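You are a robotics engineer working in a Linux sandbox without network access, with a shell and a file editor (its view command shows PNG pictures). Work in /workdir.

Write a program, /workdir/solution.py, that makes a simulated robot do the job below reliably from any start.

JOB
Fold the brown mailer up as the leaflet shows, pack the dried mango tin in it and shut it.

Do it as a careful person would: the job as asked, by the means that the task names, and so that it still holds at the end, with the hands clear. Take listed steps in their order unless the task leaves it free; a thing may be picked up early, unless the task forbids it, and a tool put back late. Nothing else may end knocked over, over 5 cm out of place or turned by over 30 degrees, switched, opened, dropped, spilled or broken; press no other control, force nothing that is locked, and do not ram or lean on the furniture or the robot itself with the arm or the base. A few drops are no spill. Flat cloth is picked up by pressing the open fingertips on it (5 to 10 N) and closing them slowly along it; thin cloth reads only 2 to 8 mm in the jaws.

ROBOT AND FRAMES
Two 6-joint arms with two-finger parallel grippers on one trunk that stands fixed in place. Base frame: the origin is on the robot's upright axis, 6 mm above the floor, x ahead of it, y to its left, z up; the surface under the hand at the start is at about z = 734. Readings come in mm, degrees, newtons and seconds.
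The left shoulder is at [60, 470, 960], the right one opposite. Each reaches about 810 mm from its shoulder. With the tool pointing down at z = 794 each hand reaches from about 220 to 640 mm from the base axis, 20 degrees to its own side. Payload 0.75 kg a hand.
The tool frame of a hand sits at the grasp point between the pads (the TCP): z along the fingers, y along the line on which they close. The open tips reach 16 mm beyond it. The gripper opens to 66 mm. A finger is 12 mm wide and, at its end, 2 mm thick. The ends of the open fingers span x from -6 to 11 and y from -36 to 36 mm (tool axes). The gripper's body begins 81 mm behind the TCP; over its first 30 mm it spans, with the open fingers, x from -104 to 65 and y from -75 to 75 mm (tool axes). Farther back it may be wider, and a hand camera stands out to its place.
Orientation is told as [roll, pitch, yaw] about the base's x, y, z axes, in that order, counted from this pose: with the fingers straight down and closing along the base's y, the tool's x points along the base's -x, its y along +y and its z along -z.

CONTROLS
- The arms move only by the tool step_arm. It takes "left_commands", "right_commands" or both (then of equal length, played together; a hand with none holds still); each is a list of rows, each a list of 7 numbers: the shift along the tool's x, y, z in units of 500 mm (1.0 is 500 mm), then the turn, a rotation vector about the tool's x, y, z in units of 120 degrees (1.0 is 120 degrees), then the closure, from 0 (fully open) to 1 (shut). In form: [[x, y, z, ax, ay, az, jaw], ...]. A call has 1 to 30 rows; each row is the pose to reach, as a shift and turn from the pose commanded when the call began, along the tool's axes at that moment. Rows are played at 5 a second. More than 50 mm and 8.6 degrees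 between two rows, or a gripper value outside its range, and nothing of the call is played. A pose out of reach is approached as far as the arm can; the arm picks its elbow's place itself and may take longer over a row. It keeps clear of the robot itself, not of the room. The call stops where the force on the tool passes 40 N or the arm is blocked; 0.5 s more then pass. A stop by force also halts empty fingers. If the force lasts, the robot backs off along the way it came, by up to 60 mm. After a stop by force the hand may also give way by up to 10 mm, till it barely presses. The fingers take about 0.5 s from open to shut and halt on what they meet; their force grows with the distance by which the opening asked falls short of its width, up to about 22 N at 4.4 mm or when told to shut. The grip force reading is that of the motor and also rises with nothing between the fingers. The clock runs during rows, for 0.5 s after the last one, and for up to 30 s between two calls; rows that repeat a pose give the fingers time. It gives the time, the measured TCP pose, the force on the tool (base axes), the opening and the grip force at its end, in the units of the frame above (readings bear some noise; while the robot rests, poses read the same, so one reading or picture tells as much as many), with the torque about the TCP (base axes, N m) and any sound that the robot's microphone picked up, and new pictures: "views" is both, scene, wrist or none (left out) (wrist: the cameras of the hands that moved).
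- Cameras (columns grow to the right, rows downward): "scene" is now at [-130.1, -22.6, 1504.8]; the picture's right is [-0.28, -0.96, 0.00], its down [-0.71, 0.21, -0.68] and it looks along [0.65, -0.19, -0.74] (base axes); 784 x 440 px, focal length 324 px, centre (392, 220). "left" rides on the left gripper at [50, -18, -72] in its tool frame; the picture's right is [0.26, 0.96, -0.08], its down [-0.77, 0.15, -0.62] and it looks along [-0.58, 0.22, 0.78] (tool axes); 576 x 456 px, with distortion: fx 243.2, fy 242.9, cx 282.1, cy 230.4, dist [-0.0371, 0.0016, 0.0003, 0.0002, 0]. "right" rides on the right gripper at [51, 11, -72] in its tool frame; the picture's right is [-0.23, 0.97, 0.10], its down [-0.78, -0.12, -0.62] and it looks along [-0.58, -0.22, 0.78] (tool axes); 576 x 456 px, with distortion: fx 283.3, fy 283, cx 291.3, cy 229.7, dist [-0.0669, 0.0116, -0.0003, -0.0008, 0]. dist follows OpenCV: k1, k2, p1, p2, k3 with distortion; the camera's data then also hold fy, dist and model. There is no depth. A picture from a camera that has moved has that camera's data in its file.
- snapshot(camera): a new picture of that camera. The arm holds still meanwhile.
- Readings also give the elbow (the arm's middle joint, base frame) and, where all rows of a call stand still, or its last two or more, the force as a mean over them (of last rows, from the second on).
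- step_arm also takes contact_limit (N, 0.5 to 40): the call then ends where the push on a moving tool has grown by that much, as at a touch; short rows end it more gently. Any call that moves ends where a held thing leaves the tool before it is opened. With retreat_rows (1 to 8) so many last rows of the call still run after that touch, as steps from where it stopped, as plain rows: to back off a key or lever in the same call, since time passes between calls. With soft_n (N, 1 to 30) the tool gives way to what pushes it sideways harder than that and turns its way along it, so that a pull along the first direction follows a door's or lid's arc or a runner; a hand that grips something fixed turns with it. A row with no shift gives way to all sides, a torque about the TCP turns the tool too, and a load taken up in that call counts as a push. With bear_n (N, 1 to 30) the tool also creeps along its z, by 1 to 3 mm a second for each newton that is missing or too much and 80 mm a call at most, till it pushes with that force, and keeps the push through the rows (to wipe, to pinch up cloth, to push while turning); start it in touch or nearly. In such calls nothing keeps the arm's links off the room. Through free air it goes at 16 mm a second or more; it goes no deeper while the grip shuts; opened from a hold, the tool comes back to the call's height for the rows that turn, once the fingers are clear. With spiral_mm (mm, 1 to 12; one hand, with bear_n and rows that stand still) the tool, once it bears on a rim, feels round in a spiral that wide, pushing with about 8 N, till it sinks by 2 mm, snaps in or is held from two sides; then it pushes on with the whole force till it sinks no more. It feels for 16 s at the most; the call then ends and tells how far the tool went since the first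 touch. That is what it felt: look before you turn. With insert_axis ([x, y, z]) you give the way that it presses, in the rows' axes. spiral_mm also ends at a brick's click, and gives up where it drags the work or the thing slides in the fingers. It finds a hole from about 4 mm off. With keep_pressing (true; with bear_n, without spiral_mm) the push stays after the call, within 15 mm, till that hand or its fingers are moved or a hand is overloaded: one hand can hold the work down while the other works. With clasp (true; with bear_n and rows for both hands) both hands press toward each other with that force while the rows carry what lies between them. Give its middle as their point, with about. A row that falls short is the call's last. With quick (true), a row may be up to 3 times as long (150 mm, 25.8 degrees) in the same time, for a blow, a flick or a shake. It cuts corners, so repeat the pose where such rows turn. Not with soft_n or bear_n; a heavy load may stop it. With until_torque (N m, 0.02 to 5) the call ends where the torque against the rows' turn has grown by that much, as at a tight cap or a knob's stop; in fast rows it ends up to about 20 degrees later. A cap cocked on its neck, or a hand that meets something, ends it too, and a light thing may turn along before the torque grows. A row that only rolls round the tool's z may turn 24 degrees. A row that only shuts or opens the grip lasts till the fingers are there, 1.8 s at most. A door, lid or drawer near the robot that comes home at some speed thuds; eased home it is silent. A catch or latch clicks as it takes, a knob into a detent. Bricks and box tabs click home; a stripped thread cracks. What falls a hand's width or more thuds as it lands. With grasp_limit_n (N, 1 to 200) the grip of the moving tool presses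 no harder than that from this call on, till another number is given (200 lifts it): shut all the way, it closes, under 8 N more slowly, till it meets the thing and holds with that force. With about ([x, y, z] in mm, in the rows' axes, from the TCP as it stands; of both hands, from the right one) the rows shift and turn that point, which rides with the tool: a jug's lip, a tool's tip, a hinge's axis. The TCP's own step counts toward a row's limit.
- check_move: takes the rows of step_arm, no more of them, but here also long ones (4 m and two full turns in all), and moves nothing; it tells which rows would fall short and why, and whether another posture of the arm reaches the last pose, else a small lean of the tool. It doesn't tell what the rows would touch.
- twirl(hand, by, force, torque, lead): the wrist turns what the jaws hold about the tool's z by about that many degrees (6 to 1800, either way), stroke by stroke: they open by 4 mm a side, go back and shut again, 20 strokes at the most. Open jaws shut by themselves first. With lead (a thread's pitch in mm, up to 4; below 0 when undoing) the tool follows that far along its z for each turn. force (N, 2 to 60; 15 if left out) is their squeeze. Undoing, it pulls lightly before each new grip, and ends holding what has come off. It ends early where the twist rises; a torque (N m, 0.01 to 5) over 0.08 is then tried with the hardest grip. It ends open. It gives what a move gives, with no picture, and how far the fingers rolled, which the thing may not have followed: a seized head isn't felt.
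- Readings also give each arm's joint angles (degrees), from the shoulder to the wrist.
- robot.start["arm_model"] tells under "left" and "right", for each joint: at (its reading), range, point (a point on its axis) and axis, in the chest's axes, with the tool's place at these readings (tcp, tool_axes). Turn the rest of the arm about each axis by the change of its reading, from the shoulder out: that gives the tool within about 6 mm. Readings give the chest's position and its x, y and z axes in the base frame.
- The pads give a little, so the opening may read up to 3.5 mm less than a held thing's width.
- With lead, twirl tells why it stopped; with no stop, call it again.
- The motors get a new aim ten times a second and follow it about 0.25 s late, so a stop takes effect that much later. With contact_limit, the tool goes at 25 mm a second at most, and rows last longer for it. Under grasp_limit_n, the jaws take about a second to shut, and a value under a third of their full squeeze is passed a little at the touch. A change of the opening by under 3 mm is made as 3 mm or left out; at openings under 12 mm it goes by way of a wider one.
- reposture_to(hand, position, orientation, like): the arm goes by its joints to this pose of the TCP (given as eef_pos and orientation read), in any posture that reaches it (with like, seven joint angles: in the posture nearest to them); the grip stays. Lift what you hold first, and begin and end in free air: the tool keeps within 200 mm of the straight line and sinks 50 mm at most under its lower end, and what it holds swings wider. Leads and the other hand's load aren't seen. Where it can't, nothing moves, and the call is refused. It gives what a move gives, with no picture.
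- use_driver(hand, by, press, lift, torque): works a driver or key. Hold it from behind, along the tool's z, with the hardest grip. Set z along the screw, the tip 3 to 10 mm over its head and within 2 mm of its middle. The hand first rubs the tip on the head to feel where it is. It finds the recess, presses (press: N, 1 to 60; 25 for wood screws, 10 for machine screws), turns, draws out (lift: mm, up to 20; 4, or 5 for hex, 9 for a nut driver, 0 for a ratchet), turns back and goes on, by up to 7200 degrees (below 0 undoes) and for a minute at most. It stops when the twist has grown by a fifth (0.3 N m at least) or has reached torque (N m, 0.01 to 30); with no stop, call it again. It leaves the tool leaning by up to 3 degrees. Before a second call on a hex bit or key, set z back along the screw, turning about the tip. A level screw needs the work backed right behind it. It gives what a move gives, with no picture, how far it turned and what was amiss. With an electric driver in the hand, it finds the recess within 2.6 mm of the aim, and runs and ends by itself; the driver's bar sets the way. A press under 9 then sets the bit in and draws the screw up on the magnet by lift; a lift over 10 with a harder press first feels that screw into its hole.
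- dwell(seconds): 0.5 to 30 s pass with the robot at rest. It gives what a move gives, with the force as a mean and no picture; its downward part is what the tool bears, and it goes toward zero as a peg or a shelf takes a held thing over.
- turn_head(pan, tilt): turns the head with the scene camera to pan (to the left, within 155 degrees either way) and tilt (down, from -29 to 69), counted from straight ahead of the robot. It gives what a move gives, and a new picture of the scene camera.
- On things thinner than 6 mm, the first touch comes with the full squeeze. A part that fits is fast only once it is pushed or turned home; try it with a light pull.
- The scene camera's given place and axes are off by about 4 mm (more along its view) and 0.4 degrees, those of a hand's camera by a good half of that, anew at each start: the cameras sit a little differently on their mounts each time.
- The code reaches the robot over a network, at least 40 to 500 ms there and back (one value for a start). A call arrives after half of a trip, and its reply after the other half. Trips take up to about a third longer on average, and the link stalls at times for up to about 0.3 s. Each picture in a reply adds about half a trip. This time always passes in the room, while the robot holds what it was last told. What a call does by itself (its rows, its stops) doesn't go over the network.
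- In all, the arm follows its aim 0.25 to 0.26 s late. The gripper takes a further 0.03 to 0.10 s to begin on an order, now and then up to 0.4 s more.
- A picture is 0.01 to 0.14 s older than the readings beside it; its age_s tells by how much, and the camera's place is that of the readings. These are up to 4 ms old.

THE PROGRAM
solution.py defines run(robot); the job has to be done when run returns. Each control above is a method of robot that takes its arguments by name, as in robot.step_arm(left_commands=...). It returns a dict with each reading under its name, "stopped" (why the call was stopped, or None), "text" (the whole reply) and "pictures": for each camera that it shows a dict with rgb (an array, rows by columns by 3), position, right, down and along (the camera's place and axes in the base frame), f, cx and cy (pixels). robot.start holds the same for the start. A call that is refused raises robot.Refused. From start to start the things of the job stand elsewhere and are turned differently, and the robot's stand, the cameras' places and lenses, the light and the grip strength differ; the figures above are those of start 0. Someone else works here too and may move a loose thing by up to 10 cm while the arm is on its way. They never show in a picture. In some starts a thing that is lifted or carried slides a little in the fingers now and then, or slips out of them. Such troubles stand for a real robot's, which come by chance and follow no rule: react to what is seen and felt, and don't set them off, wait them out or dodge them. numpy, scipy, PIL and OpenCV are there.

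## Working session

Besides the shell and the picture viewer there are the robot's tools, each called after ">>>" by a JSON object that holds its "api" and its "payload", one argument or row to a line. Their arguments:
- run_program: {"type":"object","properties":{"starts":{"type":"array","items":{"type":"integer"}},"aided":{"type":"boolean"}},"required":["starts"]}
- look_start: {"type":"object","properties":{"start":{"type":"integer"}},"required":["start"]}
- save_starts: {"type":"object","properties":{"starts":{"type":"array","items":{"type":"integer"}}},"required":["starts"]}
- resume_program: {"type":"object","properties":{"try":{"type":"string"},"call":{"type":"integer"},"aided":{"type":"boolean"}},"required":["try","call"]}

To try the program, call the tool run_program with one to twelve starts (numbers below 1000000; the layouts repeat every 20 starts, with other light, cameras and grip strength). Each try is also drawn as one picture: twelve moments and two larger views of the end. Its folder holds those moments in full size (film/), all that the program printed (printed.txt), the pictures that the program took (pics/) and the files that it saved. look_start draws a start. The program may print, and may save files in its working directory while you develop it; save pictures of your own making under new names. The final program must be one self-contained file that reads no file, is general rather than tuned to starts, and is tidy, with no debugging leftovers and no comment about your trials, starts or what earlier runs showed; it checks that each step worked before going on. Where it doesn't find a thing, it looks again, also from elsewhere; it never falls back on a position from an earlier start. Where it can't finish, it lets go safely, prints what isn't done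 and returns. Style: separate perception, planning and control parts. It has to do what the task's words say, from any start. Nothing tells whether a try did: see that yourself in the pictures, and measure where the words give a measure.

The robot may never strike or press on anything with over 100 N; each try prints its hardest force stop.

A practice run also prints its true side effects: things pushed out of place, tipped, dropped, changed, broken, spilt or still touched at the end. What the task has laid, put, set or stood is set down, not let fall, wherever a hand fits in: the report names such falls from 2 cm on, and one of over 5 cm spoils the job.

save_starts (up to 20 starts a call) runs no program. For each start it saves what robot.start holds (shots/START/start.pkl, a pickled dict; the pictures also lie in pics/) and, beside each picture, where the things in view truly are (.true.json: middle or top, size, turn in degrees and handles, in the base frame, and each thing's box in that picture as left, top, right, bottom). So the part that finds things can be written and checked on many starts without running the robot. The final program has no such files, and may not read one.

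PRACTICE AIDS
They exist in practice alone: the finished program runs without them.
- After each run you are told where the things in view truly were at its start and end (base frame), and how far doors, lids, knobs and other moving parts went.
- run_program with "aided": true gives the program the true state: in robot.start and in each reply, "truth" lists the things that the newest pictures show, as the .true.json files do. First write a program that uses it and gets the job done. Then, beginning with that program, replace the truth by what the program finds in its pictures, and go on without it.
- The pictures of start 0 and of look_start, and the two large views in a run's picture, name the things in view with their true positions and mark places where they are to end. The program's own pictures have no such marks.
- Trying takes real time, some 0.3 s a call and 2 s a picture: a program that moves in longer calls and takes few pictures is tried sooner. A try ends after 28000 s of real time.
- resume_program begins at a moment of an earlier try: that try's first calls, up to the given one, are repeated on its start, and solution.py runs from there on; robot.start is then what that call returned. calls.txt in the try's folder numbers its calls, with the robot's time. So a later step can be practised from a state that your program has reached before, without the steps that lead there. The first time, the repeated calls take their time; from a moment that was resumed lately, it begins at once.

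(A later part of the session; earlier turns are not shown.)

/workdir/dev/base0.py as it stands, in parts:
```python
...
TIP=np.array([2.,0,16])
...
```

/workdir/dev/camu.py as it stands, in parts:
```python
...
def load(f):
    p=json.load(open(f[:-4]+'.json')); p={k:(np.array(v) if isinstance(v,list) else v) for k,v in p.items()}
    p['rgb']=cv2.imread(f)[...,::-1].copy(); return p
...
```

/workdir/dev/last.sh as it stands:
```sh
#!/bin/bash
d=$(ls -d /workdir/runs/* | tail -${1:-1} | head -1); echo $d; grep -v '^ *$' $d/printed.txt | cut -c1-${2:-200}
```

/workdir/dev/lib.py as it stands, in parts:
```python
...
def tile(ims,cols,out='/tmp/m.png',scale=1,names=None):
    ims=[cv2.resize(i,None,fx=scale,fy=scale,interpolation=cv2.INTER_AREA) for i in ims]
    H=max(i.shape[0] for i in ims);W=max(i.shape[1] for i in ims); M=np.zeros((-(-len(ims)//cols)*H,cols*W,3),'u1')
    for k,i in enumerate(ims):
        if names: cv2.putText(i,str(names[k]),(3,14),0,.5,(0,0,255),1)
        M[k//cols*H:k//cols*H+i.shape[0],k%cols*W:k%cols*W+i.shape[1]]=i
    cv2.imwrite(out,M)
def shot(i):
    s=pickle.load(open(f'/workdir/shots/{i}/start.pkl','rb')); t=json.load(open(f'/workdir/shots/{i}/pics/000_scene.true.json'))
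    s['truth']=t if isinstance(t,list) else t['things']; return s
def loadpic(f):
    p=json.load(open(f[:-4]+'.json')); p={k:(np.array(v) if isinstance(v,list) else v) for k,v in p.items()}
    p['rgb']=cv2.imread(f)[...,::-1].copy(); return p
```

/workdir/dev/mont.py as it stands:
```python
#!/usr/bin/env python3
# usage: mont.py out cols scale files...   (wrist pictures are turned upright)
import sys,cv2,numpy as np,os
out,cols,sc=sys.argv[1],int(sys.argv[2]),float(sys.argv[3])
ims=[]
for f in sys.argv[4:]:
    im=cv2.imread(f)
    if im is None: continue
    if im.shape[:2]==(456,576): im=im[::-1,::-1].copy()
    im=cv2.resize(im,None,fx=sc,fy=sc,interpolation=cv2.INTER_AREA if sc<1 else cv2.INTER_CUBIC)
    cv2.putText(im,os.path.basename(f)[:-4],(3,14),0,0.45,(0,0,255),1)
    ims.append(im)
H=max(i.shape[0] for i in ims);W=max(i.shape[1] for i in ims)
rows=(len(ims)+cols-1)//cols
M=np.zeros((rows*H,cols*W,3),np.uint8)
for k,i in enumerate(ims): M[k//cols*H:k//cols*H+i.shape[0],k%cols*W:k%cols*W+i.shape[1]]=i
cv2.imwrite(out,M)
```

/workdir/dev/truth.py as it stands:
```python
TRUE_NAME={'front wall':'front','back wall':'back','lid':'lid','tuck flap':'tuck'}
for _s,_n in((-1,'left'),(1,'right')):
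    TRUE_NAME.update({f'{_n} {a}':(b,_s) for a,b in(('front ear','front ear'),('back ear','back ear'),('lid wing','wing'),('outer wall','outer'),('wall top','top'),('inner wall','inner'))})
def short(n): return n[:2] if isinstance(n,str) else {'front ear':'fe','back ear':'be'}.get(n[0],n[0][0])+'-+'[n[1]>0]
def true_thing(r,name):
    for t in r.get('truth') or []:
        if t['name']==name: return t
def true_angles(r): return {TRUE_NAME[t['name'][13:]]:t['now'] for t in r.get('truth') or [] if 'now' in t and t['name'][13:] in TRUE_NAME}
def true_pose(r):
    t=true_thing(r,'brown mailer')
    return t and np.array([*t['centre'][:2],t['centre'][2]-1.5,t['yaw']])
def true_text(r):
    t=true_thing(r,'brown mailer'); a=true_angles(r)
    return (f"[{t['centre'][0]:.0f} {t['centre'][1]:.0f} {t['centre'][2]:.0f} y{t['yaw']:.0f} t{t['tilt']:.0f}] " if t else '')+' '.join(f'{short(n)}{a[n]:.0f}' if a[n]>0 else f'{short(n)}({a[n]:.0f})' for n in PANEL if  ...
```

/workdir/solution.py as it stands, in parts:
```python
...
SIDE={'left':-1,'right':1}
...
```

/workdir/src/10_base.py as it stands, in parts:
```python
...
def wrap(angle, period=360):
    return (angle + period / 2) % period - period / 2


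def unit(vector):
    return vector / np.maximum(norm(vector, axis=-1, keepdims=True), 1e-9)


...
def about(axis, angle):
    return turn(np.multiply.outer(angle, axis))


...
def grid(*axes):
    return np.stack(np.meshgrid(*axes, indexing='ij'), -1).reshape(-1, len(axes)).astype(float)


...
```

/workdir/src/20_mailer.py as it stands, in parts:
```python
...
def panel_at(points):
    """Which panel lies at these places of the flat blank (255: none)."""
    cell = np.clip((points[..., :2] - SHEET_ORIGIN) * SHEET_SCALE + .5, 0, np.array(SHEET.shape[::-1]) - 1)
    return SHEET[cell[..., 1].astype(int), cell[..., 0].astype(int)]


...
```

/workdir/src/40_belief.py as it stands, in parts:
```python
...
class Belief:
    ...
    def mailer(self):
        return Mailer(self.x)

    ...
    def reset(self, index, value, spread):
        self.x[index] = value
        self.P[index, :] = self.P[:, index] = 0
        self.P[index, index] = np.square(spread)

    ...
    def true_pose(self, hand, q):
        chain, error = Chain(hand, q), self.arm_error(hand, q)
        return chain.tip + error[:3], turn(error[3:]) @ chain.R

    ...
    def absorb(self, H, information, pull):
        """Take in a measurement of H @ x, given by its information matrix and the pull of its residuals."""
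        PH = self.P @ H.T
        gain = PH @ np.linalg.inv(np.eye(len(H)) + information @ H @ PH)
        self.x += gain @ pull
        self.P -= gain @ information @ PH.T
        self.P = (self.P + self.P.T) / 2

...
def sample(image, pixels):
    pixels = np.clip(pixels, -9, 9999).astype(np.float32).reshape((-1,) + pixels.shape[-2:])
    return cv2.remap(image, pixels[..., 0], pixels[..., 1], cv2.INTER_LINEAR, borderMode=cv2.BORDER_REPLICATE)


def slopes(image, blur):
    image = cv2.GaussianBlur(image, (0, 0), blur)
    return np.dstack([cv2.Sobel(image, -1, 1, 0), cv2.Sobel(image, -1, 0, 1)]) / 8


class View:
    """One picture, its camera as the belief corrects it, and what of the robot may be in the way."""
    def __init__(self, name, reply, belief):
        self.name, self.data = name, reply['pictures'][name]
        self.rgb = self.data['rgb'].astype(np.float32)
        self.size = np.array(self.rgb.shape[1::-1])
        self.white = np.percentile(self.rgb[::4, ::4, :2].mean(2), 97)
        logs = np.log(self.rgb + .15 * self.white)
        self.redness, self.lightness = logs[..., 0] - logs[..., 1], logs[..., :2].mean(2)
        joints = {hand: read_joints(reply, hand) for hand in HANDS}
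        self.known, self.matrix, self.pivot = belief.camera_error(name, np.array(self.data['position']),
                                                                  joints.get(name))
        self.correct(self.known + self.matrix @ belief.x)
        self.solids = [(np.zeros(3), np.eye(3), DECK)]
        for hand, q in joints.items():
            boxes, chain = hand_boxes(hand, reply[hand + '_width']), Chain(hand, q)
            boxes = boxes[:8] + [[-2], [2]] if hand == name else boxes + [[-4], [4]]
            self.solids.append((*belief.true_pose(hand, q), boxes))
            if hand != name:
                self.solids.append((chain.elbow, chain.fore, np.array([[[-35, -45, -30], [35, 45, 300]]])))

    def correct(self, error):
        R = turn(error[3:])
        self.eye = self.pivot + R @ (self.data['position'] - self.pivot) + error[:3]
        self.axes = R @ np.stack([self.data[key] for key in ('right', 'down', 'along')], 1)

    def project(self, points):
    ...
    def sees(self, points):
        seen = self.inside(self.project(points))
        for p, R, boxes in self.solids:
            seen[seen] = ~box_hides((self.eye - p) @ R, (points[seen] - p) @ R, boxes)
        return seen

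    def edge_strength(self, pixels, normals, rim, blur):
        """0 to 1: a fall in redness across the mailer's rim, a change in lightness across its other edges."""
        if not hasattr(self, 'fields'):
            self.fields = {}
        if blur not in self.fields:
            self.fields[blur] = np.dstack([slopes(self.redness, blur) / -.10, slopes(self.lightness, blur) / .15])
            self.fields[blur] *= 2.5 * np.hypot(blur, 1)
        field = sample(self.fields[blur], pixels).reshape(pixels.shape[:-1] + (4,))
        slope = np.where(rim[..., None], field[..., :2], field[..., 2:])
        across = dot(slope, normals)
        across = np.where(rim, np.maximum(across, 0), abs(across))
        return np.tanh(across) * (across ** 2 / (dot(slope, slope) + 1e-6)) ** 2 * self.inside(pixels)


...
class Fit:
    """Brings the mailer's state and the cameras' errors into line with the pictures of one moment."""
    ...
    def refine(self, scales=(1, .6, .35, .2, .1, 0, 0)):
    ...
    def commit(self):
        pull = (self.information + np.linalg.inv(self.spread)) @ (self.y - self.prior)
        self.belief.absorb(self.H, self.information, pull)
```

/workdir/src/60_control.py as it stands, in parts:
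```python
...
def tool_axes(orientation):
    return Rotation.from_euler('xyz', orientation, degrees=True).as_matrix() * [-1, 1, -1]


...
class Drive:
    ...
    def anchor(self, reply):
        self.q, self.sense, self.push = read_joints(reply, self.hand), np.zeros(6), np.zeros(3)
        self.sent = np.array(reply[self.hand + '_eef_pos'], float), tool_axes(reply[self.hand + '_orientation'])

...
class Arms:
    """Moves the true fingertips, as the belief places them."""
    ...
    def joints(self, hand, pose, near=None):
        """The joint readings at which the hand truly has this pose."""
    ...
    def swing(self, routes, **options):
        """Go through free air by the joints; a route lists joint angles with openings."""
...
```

```bash
cd /workdir/src; cat > 50_plan.py <<'E'
# ======================================================================================
# Planning
# ======================================================================================
def attitude(hand, heading=0., lean=0., back=0., spin=0.):
    """Tool axes: leaning to the hand's own side and back toward the robot, then turned by heading."""
    s = SIDE[hand]
    return about(Z, heading) @ about(X, -s * lean) @ about(Y, -back) @ about(Z, -s * spin) * [-1, 1, -1]


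def rest_pose(hand):
    return Pose(np.array([270, 370 * SIDE[hand], 975.]), attitude(hand, spin=70), OPEN)


E
cd ../dev; cat > harness.py <<'E'
# ---------------- development harness (not part of the final program)
import pickle,copy,os,sys,traceback
class Tap:
    def __init__(s,robot,n=0): s._r=robot; s.start=robot.start; s.Refused=robot.Refused; s.n=n; s.log={}; s.keep(robot.start)
    def keep(s,r): s.last=r; s.log[s.n]={**{k:v for k,v in r.items() if k not in('pictures','arm_model')},'pics':list(r.get('pictures') or [])}
    def __getattr__(s,name):
        def f(**k):
            r=getattr(s._r,name)(**k); s.n+=1; s.keep(r); s.log[s.n]['call']=(name,k)
            for l in r['text'].split('\n'):
                if any(w in l for w in('sound','heard','leant','stopped','click')): print('   !',s.n,l[:170])
            return r
        return f
TAP=None
def note(*a):
    print(f"#{TAP.n} {TAP.last['time']:.0f}s",*a,'|',true_text(TAP.last))
def run(robot):
    global TAP
    np.set_printoptions(suppress=True,precision=1,linewidth=200)
    TAP=Tap(robot,RESUME[1] if RESUME else 0)
    try: main(TAP)
    except Exception: traceback.print_exc(file=sys.stdout)
    pickle.dump(TAP.log,open('log.pkl','wb')); print(' '*2500)
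E
cat > mk.sh <<'E'
#!/bin/bash
# usage: mk.sh [run call] < experiment
cd /workdir/dev; (cat ../src/*.py truth.py harness.py; if [ -n "$1" ]; then echo "RESUME=('$1',$2)"; else echo RESUME=None; fi; cat -) > ../solution.py; python3 -c "exec(open('../solution.py').read())"
E
./mk.sh <<'E'
def main(robot):
    print(os.getcwd(),os.path.exists('/workdir/dev/lib.py'),os.path.exists('/workdir/runs/024_start5/printed.txt'))
    b=Belief(); a=Arms(robot,b); robot.turn_head(pan=0,tilt=52)
    a.swing({h:[(a.joints(h,rest_pose(h)),OPEN)] for h in HANDS},views='both',pause=1); note('rest')
E
```

```text
(no output)
```

>>> {"api": "run_program", "payload": {
  "starts": [11,7,10,8],
  "aided": true
}}

```text
start 11: the program ran to its end; ended at 6 s after 2 calls; force stops 0; side effects: none; picture: runs/025_start11/film.png
truly, at the start (base frame, mm): brown mailer middle [310.0, 228.0, 749.0], turned -70.0 degrees; dried mango tin middle [278.0, 7.0, 765.0], turned 145.0 degrees; brown mailer inside top [314.0, 229.0, 751.0], turned -70.0 degrees; brown mailer right inner wall middle [372.0, 62.0, 749.0], turned to 0.0 degrees (shut 90.0, open 0.0); brown mailer right wall top middle [361.0, 90.0, 749.0], turned to 0.0 degrees (shut 90.0, open 0.0); brown mailer right outer wall middle [351.0, 118.0, 749.0], turned to -0.0 degrees (shut 90.0, open 0.0); brown mailer right front ear middle [272.0, 94.0, 749.0], turned to -0.0 degrees (shut 90.0, open 0.0); brown mailer left back ear middle [348.0, 361.0, 749.0], turned to 0.0 degrees (shut 90.0, open 0.0); brown mailer left outer wall middle [269.0, 338.0, 749.0], turned to -0.0 degrees (shut 90.0, open 0.0); brown mailer right back ear middle [426.0, 151.0, 749.0], turned to 0.0 degrees (shut 90.0,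 open 0.0); brown mailer left wall top middle [259.0, 366.0, 749.0], turned to 0.0 degrees (shut 90.0, open 0.0); brown mailer left inner wall middle [249.0, 394.0, 749.0], turned to 0.0 degrees (shut 90.0, open 0.0); brown mailer left lid wing middle [431.0, 378.0, 749.0], turned to 0.0 degrees (shut 90.0, open 0.0); brown mailer back wall middle [388.0, 257.0, 749.0], turned to -0.0 degrees (shut 90.0, open 0.0); brown mailer lid middle [464.0, 285.0, 749.0], turned to -0.0 degrees (shut 90.0, open 0.0); brown mailer front wall middle [232.0, 199.0, 749.0], turned to 0.0 degrees (shut 90.0, open 0.0)
truly, at the end (base frame, mm): brown mailer middle [310.0, 228.0, 749.0], turned -70.0 degrees; dried mango tin middle [278.0, 7.0, 765.0], turned 145.0 degrees; brown mailer inside top [314.0, 229.0, 751.0], turned -70.0 degrees; brown mailer left wall top middle [259.0, 366.0, 749.0], turned to 0.0 degrees (shut 90.0, open 0.0); brown mailer left outer wall middle [269.0, 338.0, 749.0], turned to -0.0 degrees (shut 90.0, open 0.0); brown mailer left inner wall middle [249.0, 394.0, 749.0], turned to 0.0 degrees (shut 90.0, open 0.0); brown mailer left back ear middle [348.0, 361.0, 749.0], turned to 0.0 degrees (shut 90.0, open 0.0); brown mailer left front ear middle [194.0, 305.0, 749.0], turned to -0.0 degrees (shut 90.0, open 0.0); brown mailer left lid wing middle [431.0, 378.0, 749.0], turned to 0.0 degrees (shut 90.0, open 0.0); brown mailer back wall middle [388.0, 257.0, 749.0], turned to -0.0 degrees (shut 90.0, open 0.0); brown mailer front wall middle [232.0, 199.0, 749.0], turned to 0.0 degrees (shut 90.0, open 0.0); brown mailer lid middle [464.0, 285.0, 749.0], turned to -0.0 degrees (shut 90.0, open 0.0); brown mailer right outer wall middle [351.0,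 118.0, 749.0], turned to -0.0 degrees (shut 90.0, open 0.0); brown mailer right back ear middle [426.0, 151.0, 749.0], turned to 0.0 degrees (shut 90.0, open 0.0); brown mailer tuck flap middle [537.0, 312.0, 749.0], turned to -0.0 degrees (shut 90.0, open 0.0); brown mailer right front ear middle [272.0, 94.0, 749.0], turned to -0.0 degrees (shut 90.0, open 0.0)
truly, parts that move: brown mailer right inner wall turns from 90 (shut) to 0 (open) degrees: 0 at the start, 0 to 0 on the way, 0 at the end; brown mailer right wall top turns from 90 (shut) to 0 (open) degrees: 0 at the start, 0 to 0 on the way, 0 at the end; brown mailer right outer wall turns from 90 (shut) to 0 (open) degrees: -0 at the start, -0 to -0 on the way, -0 at the end; brown mailer right front ear turns from 90 (shut) to 0 (open) degrees: -0 at the start, -0 to -0 on the way, -0 at the end; brown mailer left back ear turns from 90 (shut) to 0 (open) degrees: 0 at the start, 0 to 0 on the way, 0 at the end; brown mailer left outer wall turns from 90 (shut) to 0 (open) degrees: -0 at the start, -0 to -0 on the way, -0 at the end; brown mailer right back ear turns from 90 (shut) to 0 (open) degrees: 0 at the start, 0 to 0 on the way, 0 at the end; brown mailer left wall top turns from 90 (shut) to 0 (open) degrees: 0 at the start, 0 to 0 on the way, 0 at the end

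start 7: the program ran to its end; ended at 5 s after 2 calls; force stops 0; side effects: none; picture: runs/025_start7/film.png
truly, at the start (base frame, mm): brown mailer middle [455.0, -21.0, 737.0], turned -146.0 degrees; dried mango tin middle [403.0, -338.0, 752.0], turned -154.0 degrees; brown mailer inside top [457.0, -25.0, 738.0], turned -146.0 degrees; brown mailer front wall middle [408.0, 47.0, 737.0], turned to 0.0 degrees (shut 90.0, open 0.0); brown mailer right front ear middle [316.0, -17.0, 737.0], turned to -0.0 degrees (shut 90.0, open 0.0); brown mailer right outer wall middle [358.0, -87.0, 737.0], turned to -0.0 degrees (shut 90.0, open 0.0); brown mailer left front ear middle [501.0, 110.0, 737.0], turned to -0.0 degrees (shut 90.0, open 0.0); brown mailer right wall top middle [333.0, -104.0, 737.0], turned to 0.0 degrees (shut 90.0, open 0.0); brown mailer right lid wing middle [467.0, -214.0, 737.0], turned to 0.0 degrees (shut 90.0, open 0.0); brown mailer right inner wall middle [309.0, -121.0, 737.0], turned to 0.0 degrees (shut 90.0, open 0.0); brown mailer right back ear middle [408.0, -152.0, 737.0], turned to 0.0 degrees (shut 90.0, open 0.0); brown mailer left outer wall middle [552.0, 45.0, 737.0], turned to -0.0 degrees (shut 90.0, open 0.0); brown mailer back wall middle [502.0, -90.0, 737.0], turned to -0.0 degrees (shut 90.0, open 0.0); brown mailer lid middle [548.0, -157.0, 737.0], turned to -0.0 degrees (shut 90.0, open 0.0); brown mailer left wall top middle [576.0, 62.0, 737.0], turned to 0.0 degrees (shut 90.0, open 0.0); brown mailer tuck flap middle [591.0, -221.0, 737.0], turned to -0.0 degrees (shut 90.0, open 0.0)
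truly, at the end (base frame, mm): brown mailer middle [455.0, -21.0, 737.0], turned -146.0 degrees; dried mango tin middle [403.0, -338.0, 752.0], turned -154.0 degrees; brown mailer inside top [457.0, -25.0, 738.0], turned -146.0 degrees; brown mailer right lid wing middle [467.0, -214.0, 737.0], turned to 0.0 degrees (shut 90.0, open 0.0); brown mailer right inner wall middle [309.0, -121.0, 737.0], turned to 0.0 degrees (shut 90.0, open 0.0); brown mailer right back ear middle [408.0, -152.0, 737.0], turned to 0.0 degrees (shut 90.0, open 0.0); brown mailer right wall top middle [333.0, -104.0, 737.0], turned to 0.0 degrees (shut 90.0, open 0.0); brown mailer right outer wall middle [358.0, -87.0, 737.0], turned to -0.0 degrees (shut 90.0, open 0.0); brown mailer left front ear middle [501.0, 110.0, 737.0], turned to -0.0 degrees (shut 90.0, open 0.0); brown mailer lid middle [548.0, -157.0, 737.0], turned to -0.0 degrees (shut 90.0, open 0.0); brown mailer front wall middle [408.0, 47.0, 737.0], turned to 0.0 degrees (shut 90.0, open 0.0); brown mailer tuck flap middle [591.0, -221.0, 737.0], turned to -0.0 degrees (shut 90.0, open 0.0); brown mailer right front ear middle [316.0, -17.0, 737.0], turned to -0.0 degrees (shut 90.0, open 0.0); brown mailer back wall middle [502.0, -90.0, 737.0], turned to -0.0 degrees (shut 90.0, open 0.0)
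truly, parts that move: brown mailer front wall turns from 90 (shut) to 0 (open) degrees: 0 at the start, 0 to 0 on the way, 0 at the end; brown mailer right front ear turns from 90 (shut) to 0 (open) degrees: -0 at the start, -0 to -0 on the way, -0 at the end; brown mailer right outer wall turns from 90 (shut) to 0 (open) degrees: -0 at the start, -0 to -0 on the way, -0 at the end; brown mailer left front ear turns from 90 (shut) to 0 (open) degrees: -0 at the start, -0 to -0 on the way, -0 at the end; brown mailer right wall top turns from 90 (shut) to 0 (open) degrees: 0 at the start, 0 to 0 on the way, 0 at the end; brown mailer right lid wing turns from 90 (shut) to 0 (open) degrees: 0 at the start, 0 to 0 on the way, 0 at the end; brown mailer right inner wall turns from 90 (shut) to 0 (open) degrees: 0 at the start, 0 to 0 on the way, 0 at the end; brown mailer right back ear turns from 90 (shut) to 0 (open) degrees: 0 at the start, 0 to 0 on the way, 0 at the end

start 10: the program ran to its end; ended at 5 s after 2 calls; force stops 0; side effects: none; picture: runs/025_start10/film.png
truly, at the start (base frame, mm): brown mailer middle [342.0, 121.0, 733.0], turned -132.0 degrees; dried mango tin middle [503.0, -149.0, 748.0], turned -138.0 degrees; brown mailer inside top [345.0, 118.0, 734.0], turned -132.0 degrees; brown mailer right lid wing middle [399.0, -63.0, 733.0], turned to 0.0 degrees (shut 90.0, open 0.0); brown mailer right back ear middle [327.0, -17.0, 733.0], turned to 0.0 degrees (shut 90.0, open 0.0); brown mailer left front ear middle [356.0, 259.0, 733.0], turned to -0.0 degrees (shut 90.0, open 0.0); brown mailer left outer wall middle [420.0, 208.0, 733.0], turned to -0.0 degrees (shut 90.0, open 0.0); brown mailer right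 inner wall middle [223.0, -11.0, 733.0], turned to 0.0 degrees (shut 90.0, open 0.0); brown mailer left wall top middle [440.0, 230.0, 733.0], turned to 0.0 degrees (shut 90.0, open 0.0); brown mailer right wall top middle [243.0, 11.0, 733.0], turned to 0.0 degrees (shut 90.0, open 0.0); brown mailer front wall middle [280.0, 176.0, 733.0], turned to 0.0 degrees (shut 90.0, open 0.0); brown mailer right outer wall middle [263.0, 33.0, 733.0], turned to -0.0 degrees (shut 90.0, open 0.0); brown mailer left inner wall middle [460.0, 252.0, 733.0], turned to 0.0 degrees (shut 90.0, open 0.0); brown mailer lid middle [464.0, 11.0, 733.0], turned to -0.0 degrees (shut 90.0, open 0.0); brown mailer left back ear middle [477.0, 149.0, 733.0], turned to 0.0 degrees (shut 90.0, open 0.0); brown mailer back wall middle [403.0, 65.0, 733.0], turned to -0.0 degrees (shut 90.0, open 0.0)
truly, at the end (base frame, mm): brown mailer middle [342.0, 121.0, 733.0], turned -132.0 degrees; dried mango tin middle [503.0, -149.0, 748.0], turned -138.0 degrees; brown mailer inside top [345.0, 118.0, 734.0], turned -132.0 degrees; brown mailer left front ear middle [356.0, 259.0, 733.0], turned to -0.0 degrees (shut 90.0, open 0.0); brown mailer front wall middle [280.0, 176.0, 733.0], turned to 0.0 degrees (shut 90.0, open 0.0); brown mailer left wall top middle [440.0, 230.0, 733.0], turned to 0.0 degrees (shut 90.0, open 0.0); brown mailer left outer wall middle [420.0, 208.0, 733.0], turned to -0.0 degrees (shut 90.0, open 0.0); brown mailer left inner wall middle [460.0, 252.0, 733.0], turned to 0.0 degrees (shut 90.0, open 0.0); brown mailer left back ear middle [477.0, 149.0, 733.0], turned to 0.0 degrees (shut 90.0, open 0.0); brown mailer right lid wing middle [399.0, -63.0, 733.0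], turned to 0.0 degrees (shut 90.0, open 0.0); brown mailer back wall middle [403.0, 65.0, 733.0], turned to -0.0 degrees (shut 90.0, open 0.0); brown mailer right outer wall middle [263.0, 33.0, 733.0], turned to -0.0 degrees (shut 90.0, open 0.0); brown mailer right back ear middle [327.0, -17.0, 733.0], turned to 0.0 degrees (shut 90.0, open 0.0); brown mailer right wall top middle [243.0, 11.0, 733.0], turned to 0.0 degrees (shut 90.0, open 0.0); brown mailer right inner wall middle [223.0, -11.0, 733.0], turned to 0.0 degrees (shut 90.0, open 0.0)
truly, parts that move: brown mailer right lid wing turns from 90 (shut) to 0 (open) degrees: 0 at the start, 0 to 0 on the way, 0 at the end; brown mailer right back ear turns from 90 (shut) to 0 (open) degrees: 0 at the start, 0 to 0 on the way, 0 at the end; brown mailer left front ear turns from 90 (shut) to 0 (open) degrees: -0 at the start, -0 to -0 on the way, -0 at the end; brown mailer left outer wall turns from 90 (shut) to 0 (open) degrees: -0 at the start, -0 to -0 on the way, -0 at the end; brown mailer right inner wall turns from 90 (shut) to 0 (open) degrees: 0 at the start, 0 to 0 on the way, 0 at the end; brown mailer left wall top turns from 90 (shut) to 0 (open) degrees: 0 at the start, 0 to 0 on the way, 0 at the end; brown mailer right wall top turns from 90 (shut) to 0 (open) degrees: 0 at the start, 0 to 0 on the way, 0 at the end; brown mailer front wall turns from 90 (shut) to 0 (open) degrees: 0 at the start, 0 to 0 on the way, 0 at the end

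start 8: the program ran to its end; ended at 6 s after 2 calls; force stops 0; side effects: none; picture: runs/025_start8/film.png
truly, at the start (base frame, mm): brown mailer middle [463.0, 144.0, 750.0], turned -26.0 degrees; dried mango tin middle [391.0, -71.0, 765.0], turned 117.0 degrees; brown mailer inside top [465.0, 148.0, 751.0], turned -26.0 degrees; brown mailer front wall middle [428.0, 69.0, 750.0], turned to 0.0 degrees (shut 90.0, open 0.0); brown mailer left front ear middle [327.0, 118.0, 750.0], turned to -0.0 degrees (shut 90.0, open 0.0); brown mailer right front ear middle [529.0, 22.0, 750.0], turned to -0.0 degrees (shut 90.0, open 0.0); brown mailer left wall top middle [331.0, 207.0, 750.0], turned to -0.0 degrees (shut 90.0, open 0.0); brown mailer left inner wall middle [304.0, 220.0, 750.0], turned to -0.0 degrees (shut 90.0, open 0.0); brown mailer left outer wall middle [357.0, 195.0, 750.0], turned to -0.0 degrees (shut 90.0, open 0.0); brown mailer left back ear middle [397.0, 266.0, 750.0], turned to 0.0 degrees (shut 90.0, open 0.0); brown mailer left lid wing middle [446.0, 336.0, 750.0], turned to 0.0 degrees (shut 90.0, open 0.0); brown mailer back wall middle [499.0, 219.0, 750.0], turned to -0.0 degrees (shut 90.0, open 0.0); brown mailer right outer wall middle [570.0, 93.0, 750.0], turned to -0.0 degrees (shut 90.0, open 0.0); leaflet middle [681.0, -124.0, 881.0], turned -138.0 degrees; brown mailer right wall top middle [596.0, 80.0, 750.0], turned to 0.0 degrees (shut 90.0, open 0.0); brown mailer lid middle [534.0, 292.0, 750.0], turned to -0.0 degrees (shut 90.0, open 0.0)
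truly, at the end (base frame, mm): brown mailer middle [463.0, 144.0, 750.0], turned -26.0 degrees; dried mango tin middle [391.0, -71.0, 765.0], turned 117.0 degrees; brown mailer inside top [465.0, 148.0, 751.0], turned -26.0 degrees; brown mailer left inner wall middle [304.0, 220.0, 750.0], turned to -0.0 degrees (shut 90.0, open 0.0); brown mailer left back ear middle [397.0, 266.0, 750.0], turned to 0.0 degrees (shut 90.0, open 0.0); brown mailer left wall top middle [331.0, 207.0, 750.0], turned to -0.0 degrees (shut 90.0, open 0.0); brown mailer left lid wing middle [446.0, 336.0, 750.0], turned to 0.0 degrees (shut 90.0, open 0.0); brown mailer left outer wall middle [357.0, 195.0, 750.0], turned to -0.0 degrees (shut 90.0, open 0.0); brown mailer left front ear middle [327.0, 118.0, 750.0], turned to -0.0 degrees (shut 90.0, open 0.0); brown mailer back wall middle [499.0, 219.0, 750.0], turned to -0.0 degrees (shut 90.0, open 0.0); brown mailer lid middle [534.0, 292.0, 750.0], turned to -0.0 degrees (shut 90.0, open 0.0); brown mailer tuck flap middle [568.0, 362.0, 750.0], turned to -0.0 degrees (shut 90.0, open 0.0); brown mailer front wall middle [428.0, 69.0, 750.0], turned to 0.0 degrees (shut 90.0, open 0.0); brown mailer right lid wing middle [624.0, 251.0, 750.0], turned to 0.0 degrees (shut 90.0, open 0.0)
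truly, parts that move: brown mailer front wall turns from 90 (shut) to 0 (open) degrees: 0 at the start, 0 to 0 on the way, 0 at the end; brown mailer left front ear turns from 90 (shut) to 0 (open) degrees: -0 at the start, -0 to -0 on the way, -0 at the end; brown mailer right front ear turns from 90 (shut) to 0 (open) degrees: -0 at the start, -0 to -0 on the way, -0 at the end; brown mailer left wall top turns from 90 (shut) to 0 (open) degrees: -0 at the start, -0 to -0 on the way, -0 at the end; brown mailer left inner wall turns from 90 (shut) to 0 (open) degrees: -0 at the start, -0 to -0 on the way, -0 at the end; brown mailer left outer wall turns from 90 (shut) to 0 (open) degrees: -0 at the start, -0 to -0 on the way, -0 at the end; brown mailer left back ear turns from 90 (shut) to 0 (open) degrees: 0 at the start, 0 to 0 on the way, 0 at the end; brown mailer left lid wing turns from 90 (shut) to 0 (open) degrees: 0 at the start, 0 to 0 on the way, 0 at the end
```

```bash
cd /workdir; dev/last.sh; ls runs/025_start8/pics; python3 dev/mont.py /tmp/m.png 3 0.65 runs/025_start{11,7,10,8}/pics/002_{scene,left,right}.png; grep -h -o '"name": "leaflet"[^}]*' shots/*/pics/*.true.json | head -3; python3 - <<'E'
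import json,glob
for f in sorted(glob.glob('/workdir/shots/*/pics/*.true.json')):
    t=json.load(open(f)); t=t if isinstance(t,list) else t['things']
    for x in t:
        if x['name']=='leaflet' and 'right' in f and f.split('/')[3] in('0','8','11'): print(f[15:20],x)
E
```

```text
/workdir/runs/025_start8
/workdir/runs/025_start8 True True
#2 5s rest | [463 144 750 y-26 t0] 
000_left.json
000_left.png
000_right.json
000_right.png
000_scene.json
000_scene.png
001_scene.json
001_scene.png
002_left.json
002_left.png
002_right.json
002_right.png
002_scene.json
002_scene.png
"name": "leaflet", "centre": [681.0, -124.0, 881.0], "size": [420.0, 193.0, 265.0], "yaw": -138.0, "tilt": 0, "foot_top_z": [748.0, 1014.0], "box": [-6, 168, 215, 452]
"name": "leaflet", "centre": [681.0, -124.0, 881.0], "size": [420.0, 193.0, 265.0], "yaw": -138.0, "tilt": 0, "foot_top_z": [748.0, 1014.0], "box": [108, 206, 402, 475]
"name": "leaflet", "centre": [681.0, -124.0, 881.0], "size": [420.0, 193.0, 265.0], "yaw": -138.0, "tilt": 0, "foot_top_z": [748.0, 1014.0], "box": [325, 138, 437, 257]
8/pic {'name': 'leaflet', 'centre': [681.0, -124.0, 881.0], 'size': [420.0, 193.0, 265.0], 'yaw': -138.0, 'tilt': 0, 'foot_top_z': [748.0, 1014.0], 'box': [108, 206, 402, 475]}
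```

View /tmp/m.png

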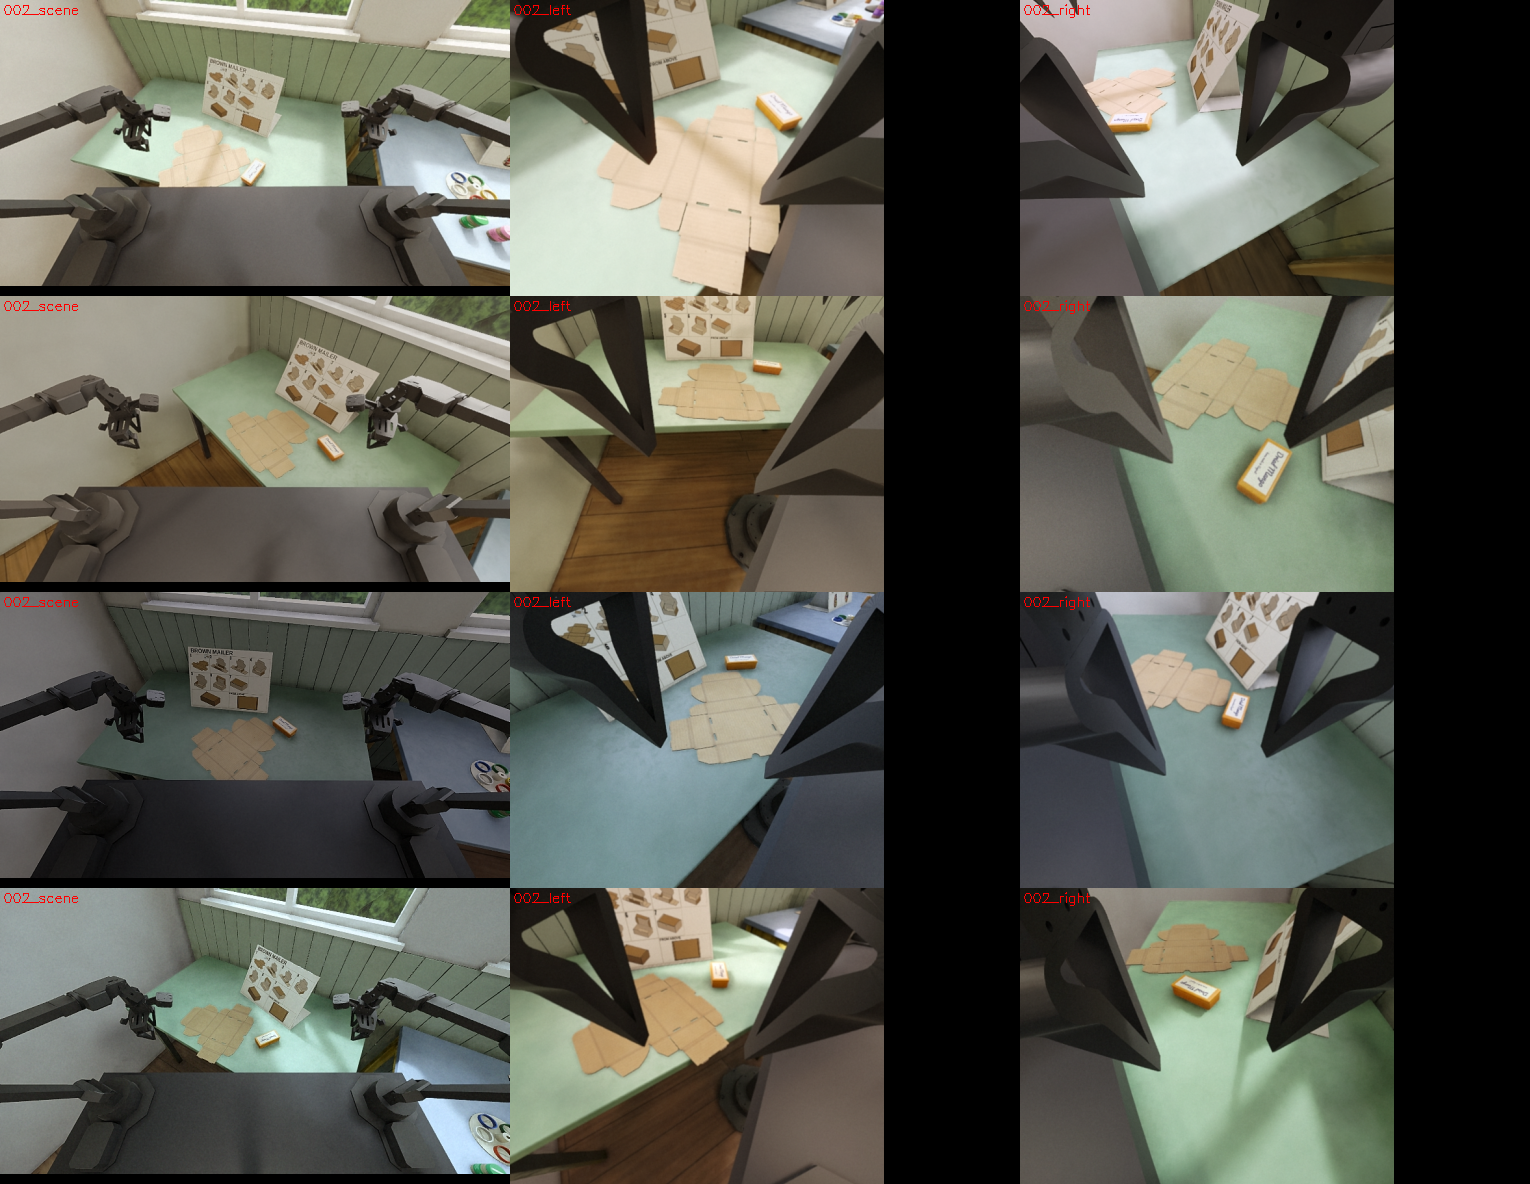

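```bash
cd /workdir/src; python3 - <<'E'
f='40_belief.py'; s=open(f).read()
s=s.replace('''        logs = np.log(self.rgb + .15 * self.white)
''','''        self.logs = logs = np.log(self.rgb + .15 * self.white)
        self.fields = {}
''').replace('''        if not hasattr(self, 'fields'):
            self.fields = {}
''','')
open(f,'w').write(s)
E
cat > 45_find.py <<'E'
# ======================================================================================
# Perception: finding things from scratch
# ======================================================================================
CELL = 5
MAP_X, MAP_Y = np.arange(50, 1100, CELL), np.arange(-750, 800, CELL)
TIN = np.array([120, 56, 34.])
FINGER_EDGES = np.array([[(-13.6, 2.3, -25), (-4.85, 0, 0)], [(-4.85, 0, 0), (4.85, 0, 0)],
                         [(4.85, 2.5, 0), (9.9, 13.3, -25)]])


def disc(radius):
    return cv2.getStructuringElement(cv2.MORPH_ELLIPSE, (2 * int(radius) + 1,) * 2)


def grown(mask, radius):
    return cv2.dilate(np.uint8(mask), disc(radius)) > 0


def opened(mask, radius):
    return cv2.morphologyEx(np.uint8(mask), cv2.MORPH_OPEN, disc(radius)) > 0


def heaviest_blob(mask, weights):
    count, labels = cv2.connectedComponents(np.uint8(mask))
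    return mask & (labels == np.bincount(labels[mask], weights[mask], count).argmax())


def hull_mask(pixels, shape):
    mask = np.zeros(shape, np.uint8)
    if len(pixels):
        cv2.fillConvexPoly(mask, cv2.convexHull(np.int32(np.round(pixels))), 1)
    return mask > 0


def map_points(height):
    return grid(MAP_X, MAP_Y, [height]).reshape(len(MAP_X), len(MAP_Y), 3)


def from_above(view, height):
    """The picture's log colours on the map of the table, which cells it shows, and their pixels."""
    points = map_points(height)
    pixels = view.project(points)
    return sample(view.logs, pixels), view.sees(points.reshape(-1, 3)).reshape(points.shape[:2]), pixels


def find_fingers(view, belief, reply):
    """Learn where the camera sits on its hand from the outline of the open fingers."""
    hand, shares = view.name, np.linspace(.15, .85, 8)[:, None]
    edges = FINGER_EDGES + Y * reply[hand + '_width'] / 2
    edges = np.vstack([edges, edges * [1, -1, 1]])
    local = (edges[:, :1] + (edges[:, 1:] - edges[:, :1]) * shares).reshape(-1, 3)
    R = tool_axes(reply[hand + '_orientation'])
    points = reply[hand + '_eef_pos'] + (local + TIP) @ R.T
    view.correct(np.zeros(6))
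    along = view.project(points + .01 * np.repeat(edges[:, 1] - edges[:, 0], 8, 0) @ R.T) - view.project(points)
    normals = unit(along)[:, ::-1] * [1, -1] * np.sign(local[:, 1:2])
    shift = np.zeros(3)
    for step, blur in ((2, 2.), (.5, 1.), (.15, 1.)):
        trials = shift + grid(*[np.arange(-4, 5) * step] * 3)
        rise = dot(sample(slopes(view.lightness, blur), view.project(points - (trials @ R.T)[:, None])), normals)
        scores = np.tanh(rise * 5 * blur).mean(1) - .002 * dot(trials, trials) / 2.5 ** 2
        shift = trials[scores.argmax()]
    if scores.max() > .3:
        H = np.zeros((3, len(belief.x)))
        H[:, belief.part[hand, 'mount']] = R.T @ view.matrix[:3, belief.part[hand, 'mount']]
        belief.absorb(H, np.eye(3) / .5 ** 2, (shift - H @ belief.x) / .5 ** 2)
    return scores.max() > .3


def find_blank(view, height):
    """x, y and yaw of the flat blank: where its shape is redder than what lies round it."""
    logs, seen, _ = from_above(view, height)
    redness, points = logs[..., 0] - logs[..., 1], map_points(height)
    ahead = seen & (norm(points[..., :2] - [420, 0], axis=-1) < 350)
    card = np.float32(np.clip((redness - np.percentile(redness[ahead], 25)) / .08 - 1, -1, 1) * seen)
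    card = np.pad(card, 60)
    window, best = grid(*[np.arange(-60, 61) * CELL] * 2, [0]).reshape(121, 121, 3), (-np.inf,)
    for yaw in range(-180, 180, 3):
        shape = panel_at(window @ about(Z, yaw)) < 255
        inner, outer = shape & grown(~shape, 5), ~shape & grown(shape, 5)
        template = shape / shape.sum() + inner / inner.sum() - 2 * outer / outer.sum()
        scores = cv2.matchTemplate(card, np.float32(template), cv2.TM_CCORR)
        best = max(best, (scores.max(), *points.reshape(-1, 3)[scores.argmax(), :2], yaw))
    return best[1:]


def tin_corners(place, height):
    """Points round the tin, whose upright edges are rounded; place is x, y, yaw."""
    rim = np.vstack([grid([-a, a], [-b, b], [0, TIN[2]]) for a, b in TIN[:2] / 2 - [(0, 5), (5, 0)]])
    return rim @ np.swapaxes(about(Z, place[..., 2]), -1, -2) + (place * [1, 1, 0] + Z * height)[..., None, :]


def find_tin(view, height, region):
    """x, y and yaw of the tin, from its orange outline within a region of the picture, or None."""
    rgb = view.rgb / view.white
    orange = rgb[..., 0] - 1.7 * rgb[..., 2] + .5 * (rgb[..., 0] - rgb[..., 1])
    if region.sum() < 50:
        return None
    peak = np.sort(orange[region])[-25]
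    if peak < .1:
        return None
    mask = region & (orange > .3 * peak)
    mask &= heaviest_blob(grown(mask, 2), np.maximum(orange, 0) ** 4)
    pixels = np.argwhere(mask)[:, ::-1]
    ways = np.stack([cos(np.arange(24) * 15), sin(np.arange(24) * 15)])
    extent = (pixels @ ways).max(0) + .3
    cells = map_points(height + TIN[2] / 2).reshape(-1, 3)
    middle = cells[norm(view.project(cells) - (pixels.min(0) + pixels.max(0)) / 2, axis=1).argmin()]
    place, pixel = middle * [1, 1, 0], norm(middle - view.eye) / view.data['f']
    for step in (6, 2, .6, .2):
        trials = place + grid(*[np.arange(-5, 6) * step] * 3) * [1, 1, 3]
        beyond = ((view.project(tin_corners(trials, height)) @ ways).max(1) - extent) * pixel
        misfit = np.log1p((beyond / (1 + pixel)) ** 2).mean(1)
        place = trials[misfit.argmin()]
    return place if misfit.min() < .9 else None


def best_rectangle(scores):
    """The turned rectangle of the map that holds the highest sum."""
    cells, best = map_points(0)[::2, ::2].reshape(-1, 3), (-np.inf,)
    for yaw in np.arange(-45, 45, 1.5):
        bins = np.int32((cells @ about(Z, yaw))[:, :2] / 10 + 150)
        table = np.bincount(bins @ [300, 1], scores[::2, ::2].ravel(), 300 * 300).reshape(300, 300)
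        middle = np.average(bins, 0, np.maximum(scores[::2, ::2].ravel(), 0)).astype(int)
        spans = [slice(m - 15, m + 15) for m in middle]
        for axis in (0, 1) * 3:
            sums = np.cumsum(np.moveaxis(table, axis, 0)[:, spans[1 - axis]].sum(1))
            end = (sums - np.minimum.accumulate(sums)).argmax()
            spans[axis] = slice(sums[:end + 1].argmin() + 1, end + 1)
        best = max(best, (table[tuple(spans)].sum(), yaw, spans))
    bins = (map_points(0) @ about(Z, best[1]))[..., :2] / 10 + 150
    return ((bins >= [span.start for span in best[2]]) & (bins < [span.stop for span in best[2]])).all(-1)


class Site:
    """Where the table top is, and what part of it the leaflet takes or hides."""

    def __init__(self, views, mailer):
        height = mailer.origin[2]
        blank = panel_at(mailer.local(map_points(height))) < 255
        near = norm(map_points(0) - [350, 0, 0], axis=-1) < 620
        votes = sum(self.table_votes(view, height, blank) * (1 if view.name == 'scene' else .3) for view in views)
        self.table = best_rectangle(np.where(blank, 0, votes) * near * (MAP_X[:, None] < 760) - .01)
        scene = next(view for view in views if view.name == 'scene')
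        self.tin = find_tin(scene, height, self.region(scene, height, self.table & near))
        self.leaflet = self.find_leaflet(scene, height, blank)
        self.inland, self.clear = (self.depth(mask) for mask in (self.table, ~self.leaflet))

    @staticmethod
    def depth(mask):
        inner, outer = (cv2.distanceTransform(np.uint8(part), cv2.DIST_L2, 5) for part in (mask, ~mask))
        return np.clip(inner - outer, -200, 200) * CELL

    @staticmethod
    def region(view, height, cells):
        """The part of a picture in which a tin on these cells would show."""
        points = map_points(height)[cells]
        return hull_mask(view.project(np.vstack([points, points + Z * TIN[2]])), view.rgb.shape[:2])

    @staticmethod
    def table_votes(view, height, blank):
        """1 where the map has the tint of the table round the blank, -1 where not, 0 in glare or hidden."""
        logs, seen, _ = from_above(view, height)
        logs = cv2.GaussianBlur(logs, (0, 0), 1)
        tint, ring = logs[..., ::2] - logs[..., 1:2], seen & grown(blank, 16) & ~grown(blank, 3)
        if ring.sum() < 200:
            return 0
        ring &= tint[..., 0] < np.percentile(tint[ring, 0], 60)
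        unlike = norm((tint - np.median(tint[ring], 0)) / [.09, .12], axis=-1)
        light = logs[..., 1] - np.median(logs[ring, 1])
        votes = np.clip(3 - 3 * np.maximum(unlike, -light / .6), -1, 1)
        return np.where(light > .05, np.maximum(votes, 0), votes) * seen

    def find_leaflet(self, view, height, blank):
        """The leaflet is the paper round a cluster of brown drawings."""
        logs, seen, pixels = from_above(view, height)
        redness = logs[..., 0] - logs[..., 1]
        free = seen & self.table & ~grown(blank, 3)
        if self.tin is not None:
            tin = grown(hull_mask(view.project(tin_corners(self.tin, height)), view.rgb.shape[:2]), 4)
            free &= sample(np.float32(tin), pixels) == 0
        table = np.median(logs[free & (redness < np.median(redness[free]))], 0)
        around = cv2.morphologyEx(logs[..., 2], cv2.MORPH_CLOSE, disc(18))
        drawn = opened(free & ~grown(~self.table, 4) & (redness > table[0] - table[1] + .2)
                       & (logs[..., 2] < around - .2), 2)
        drawn &= heaviest_blob(grown(drawn, 16), drawn)
        core = hull_mask(np.argwhere(drawn)[:, ::-1], drawn.shape)
        if not (core & ~drawn).any():
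            return core
        unlike = [norm((logs - colour) @ [[1, 0, 0], [-1, -1, .35], [0, 1, 0]], axis=-1)
                  for colour in (np.median(logs[core & ~drawn], 0), table)]
        paper = opened(core | (grown(core, 22) & free & (unlike[0] < np.minimum(unlike[1], .09))) | grown(drawn, 3), 2)
        return hull_mask(np.argwhere(heaviest_blob(grown(paper, 1), core) & paper)[:, ::-1], drawn.shape)

    @staticmethod
    def read(field, points):
        cells = (points[..., 1::-1] - [MAP_Y[0], MAP_X[0]]) / CELL
        return sample(field, cells.reshape(-1, 1, 2)).reshape(points.shape[:-1])


E
cd ../dev; cat >> lib.py <<'E'
def reply(run,n):
    d='/workdir/runs/'+run; r=dict(pickle.load(open(d+'/log.pkl','rb'))[n]); r['pictures']={c:loadpic(f'{d}/pics/{n:03d}_{c}.png') for c in r['pics']}; return r
E
cat > survey.py <<'E'
exec(open('/workdir/dev/lib.py').read())
ims=[];names=[]
R=[(a,reply(*a.split(':')[:1],int(a.split(':')[1]))) if ':' in a else (a,shot(int(a))) for a in sys.argv[1:]]
for name,s in R:
    b=Belief(); T=true_pose(s); t0=time.time()
    ok=[find_fingers(View(h,s,b),b,s) for h in HANDS]
    V=[View(n,s,b) for n in('scene','left','right')]
    x,y,yaw=find_blank(V[0],740)
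    b.reset(np.arange(N_MAILER),np.r_[x,y,740,yaw,np.zeros(16)],[12,10,14,3]+[.3]*16)
    f=Fit(b,V[:1]); f.refine(); f.commit(); q0=f.quality
    f=Fit(b,V); f.refine(); f.commit()
    st=Site(V,b.mailer); t=true_thing(s,'dried mango tin')
    print(name,all(ok),(b.x[:4]-T).round(1),round(q0,2),round(f.quality,2),None if st.tin is None else np.r_[st.tin[:2]-t['centre'][:2],wrap(st.tin[2]-t['yaw'],180)].round(1),round(time.time()-t0,1))
    im=np.clip(sample(V[0].rgb,V[0].project(map_points(b.x[2])))[...,::-1]*240/V[0].white,0,255).astype('u1').copy()
    for m,c in((st.table,(255,0,0)),(st.leaflet,(0,0,255))): im[m&grown(~m,1)]=c
    ims.append(im[::-1,::-1].copy()); names.append(name)
tile(ims,5,names=names)
E
python3 survey.py 025_start{11,7,10,8}:2 $(seq 0 19)
```

```text
025_start11:2 True [0.7 2.6 1.6 0.8] 0.85 0.79 None 2.8
025_start7:2 True [ 3.2 -3.  -5.1  0.3] 0.86 0.88 None 2.4
025_start10:2 True [ 1.3 -3.6  0.8 -0.2] 0.88 0.88 None 2.4
025_start8:2 True [ 3.4  1.9 -4.7  0.4] 0.79 0.8 None 2.1
0 True [-1.6 -1.5  0.2  0.3] 0.9 0.93 None 1.8
1 True [5.4 5.9 1.8 0.5] 0.79 0.75 None 1.8
2 True [-5.2 -3.4  1.   0.4] 0.88 0.89 None 1.9
3 True [ 4.1 -3.  -1.1 -0.4] 0.87 0.9 None 1.8
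4 True [ 2.   4.2 -0.8  0.5] 0.84 0.82 None 1.8
5 True [14.1  3.3  2.2  0.6] 0.85 0.87 None 1.9
6 True [ 0.3 -2.3 -2.   0.5] 0.89 0.89 None 1.9
7 True [ 0.5 -4.2 -2.7  0.5] 0.87 0.9 None 1.7
8 True [ 0.2  5.  -3.8  0.4] 0.79 0.77 None 1.9
9 True [-6.9  2.9 -4.   0.7] 0.87 0.87 None 1.9
10 True [-1.2  2.4  0.3  0.1] 0.88 0.89 None 1.9
11 True [-1.8  1.5  0.   0.9] 0.85 0.76 None 1.9
12 True [-0.5  1.9  3.9 -0.7] 0.87 0.85 None 1.9
13 True [ 0.2  2.2  0.9 -0. ] 0.9 0.9 None 1.8
14 True [-3.  -0.5 -0.6 -0.4] 0.9 0.9 None 1.7
15 True [-4.9 -1.2 -1.5 -0.6] 0.87 0.9 None 1.9
16 True [0.9 2.7 0.8 0. ] 0.88 0.9 None 2.0
17 True [ 4.9  5.6  2.  -0.1] 0.88 0.87 [392.4 191.2 -80.4] 2.0
18 True [ 3.8 -1.6 -0.3 -0.1] 0.87 0.89 None 1.9
19 True [ 1.7 -2.  -1.2  0.2] 0.66 0.7 None 2.4
```

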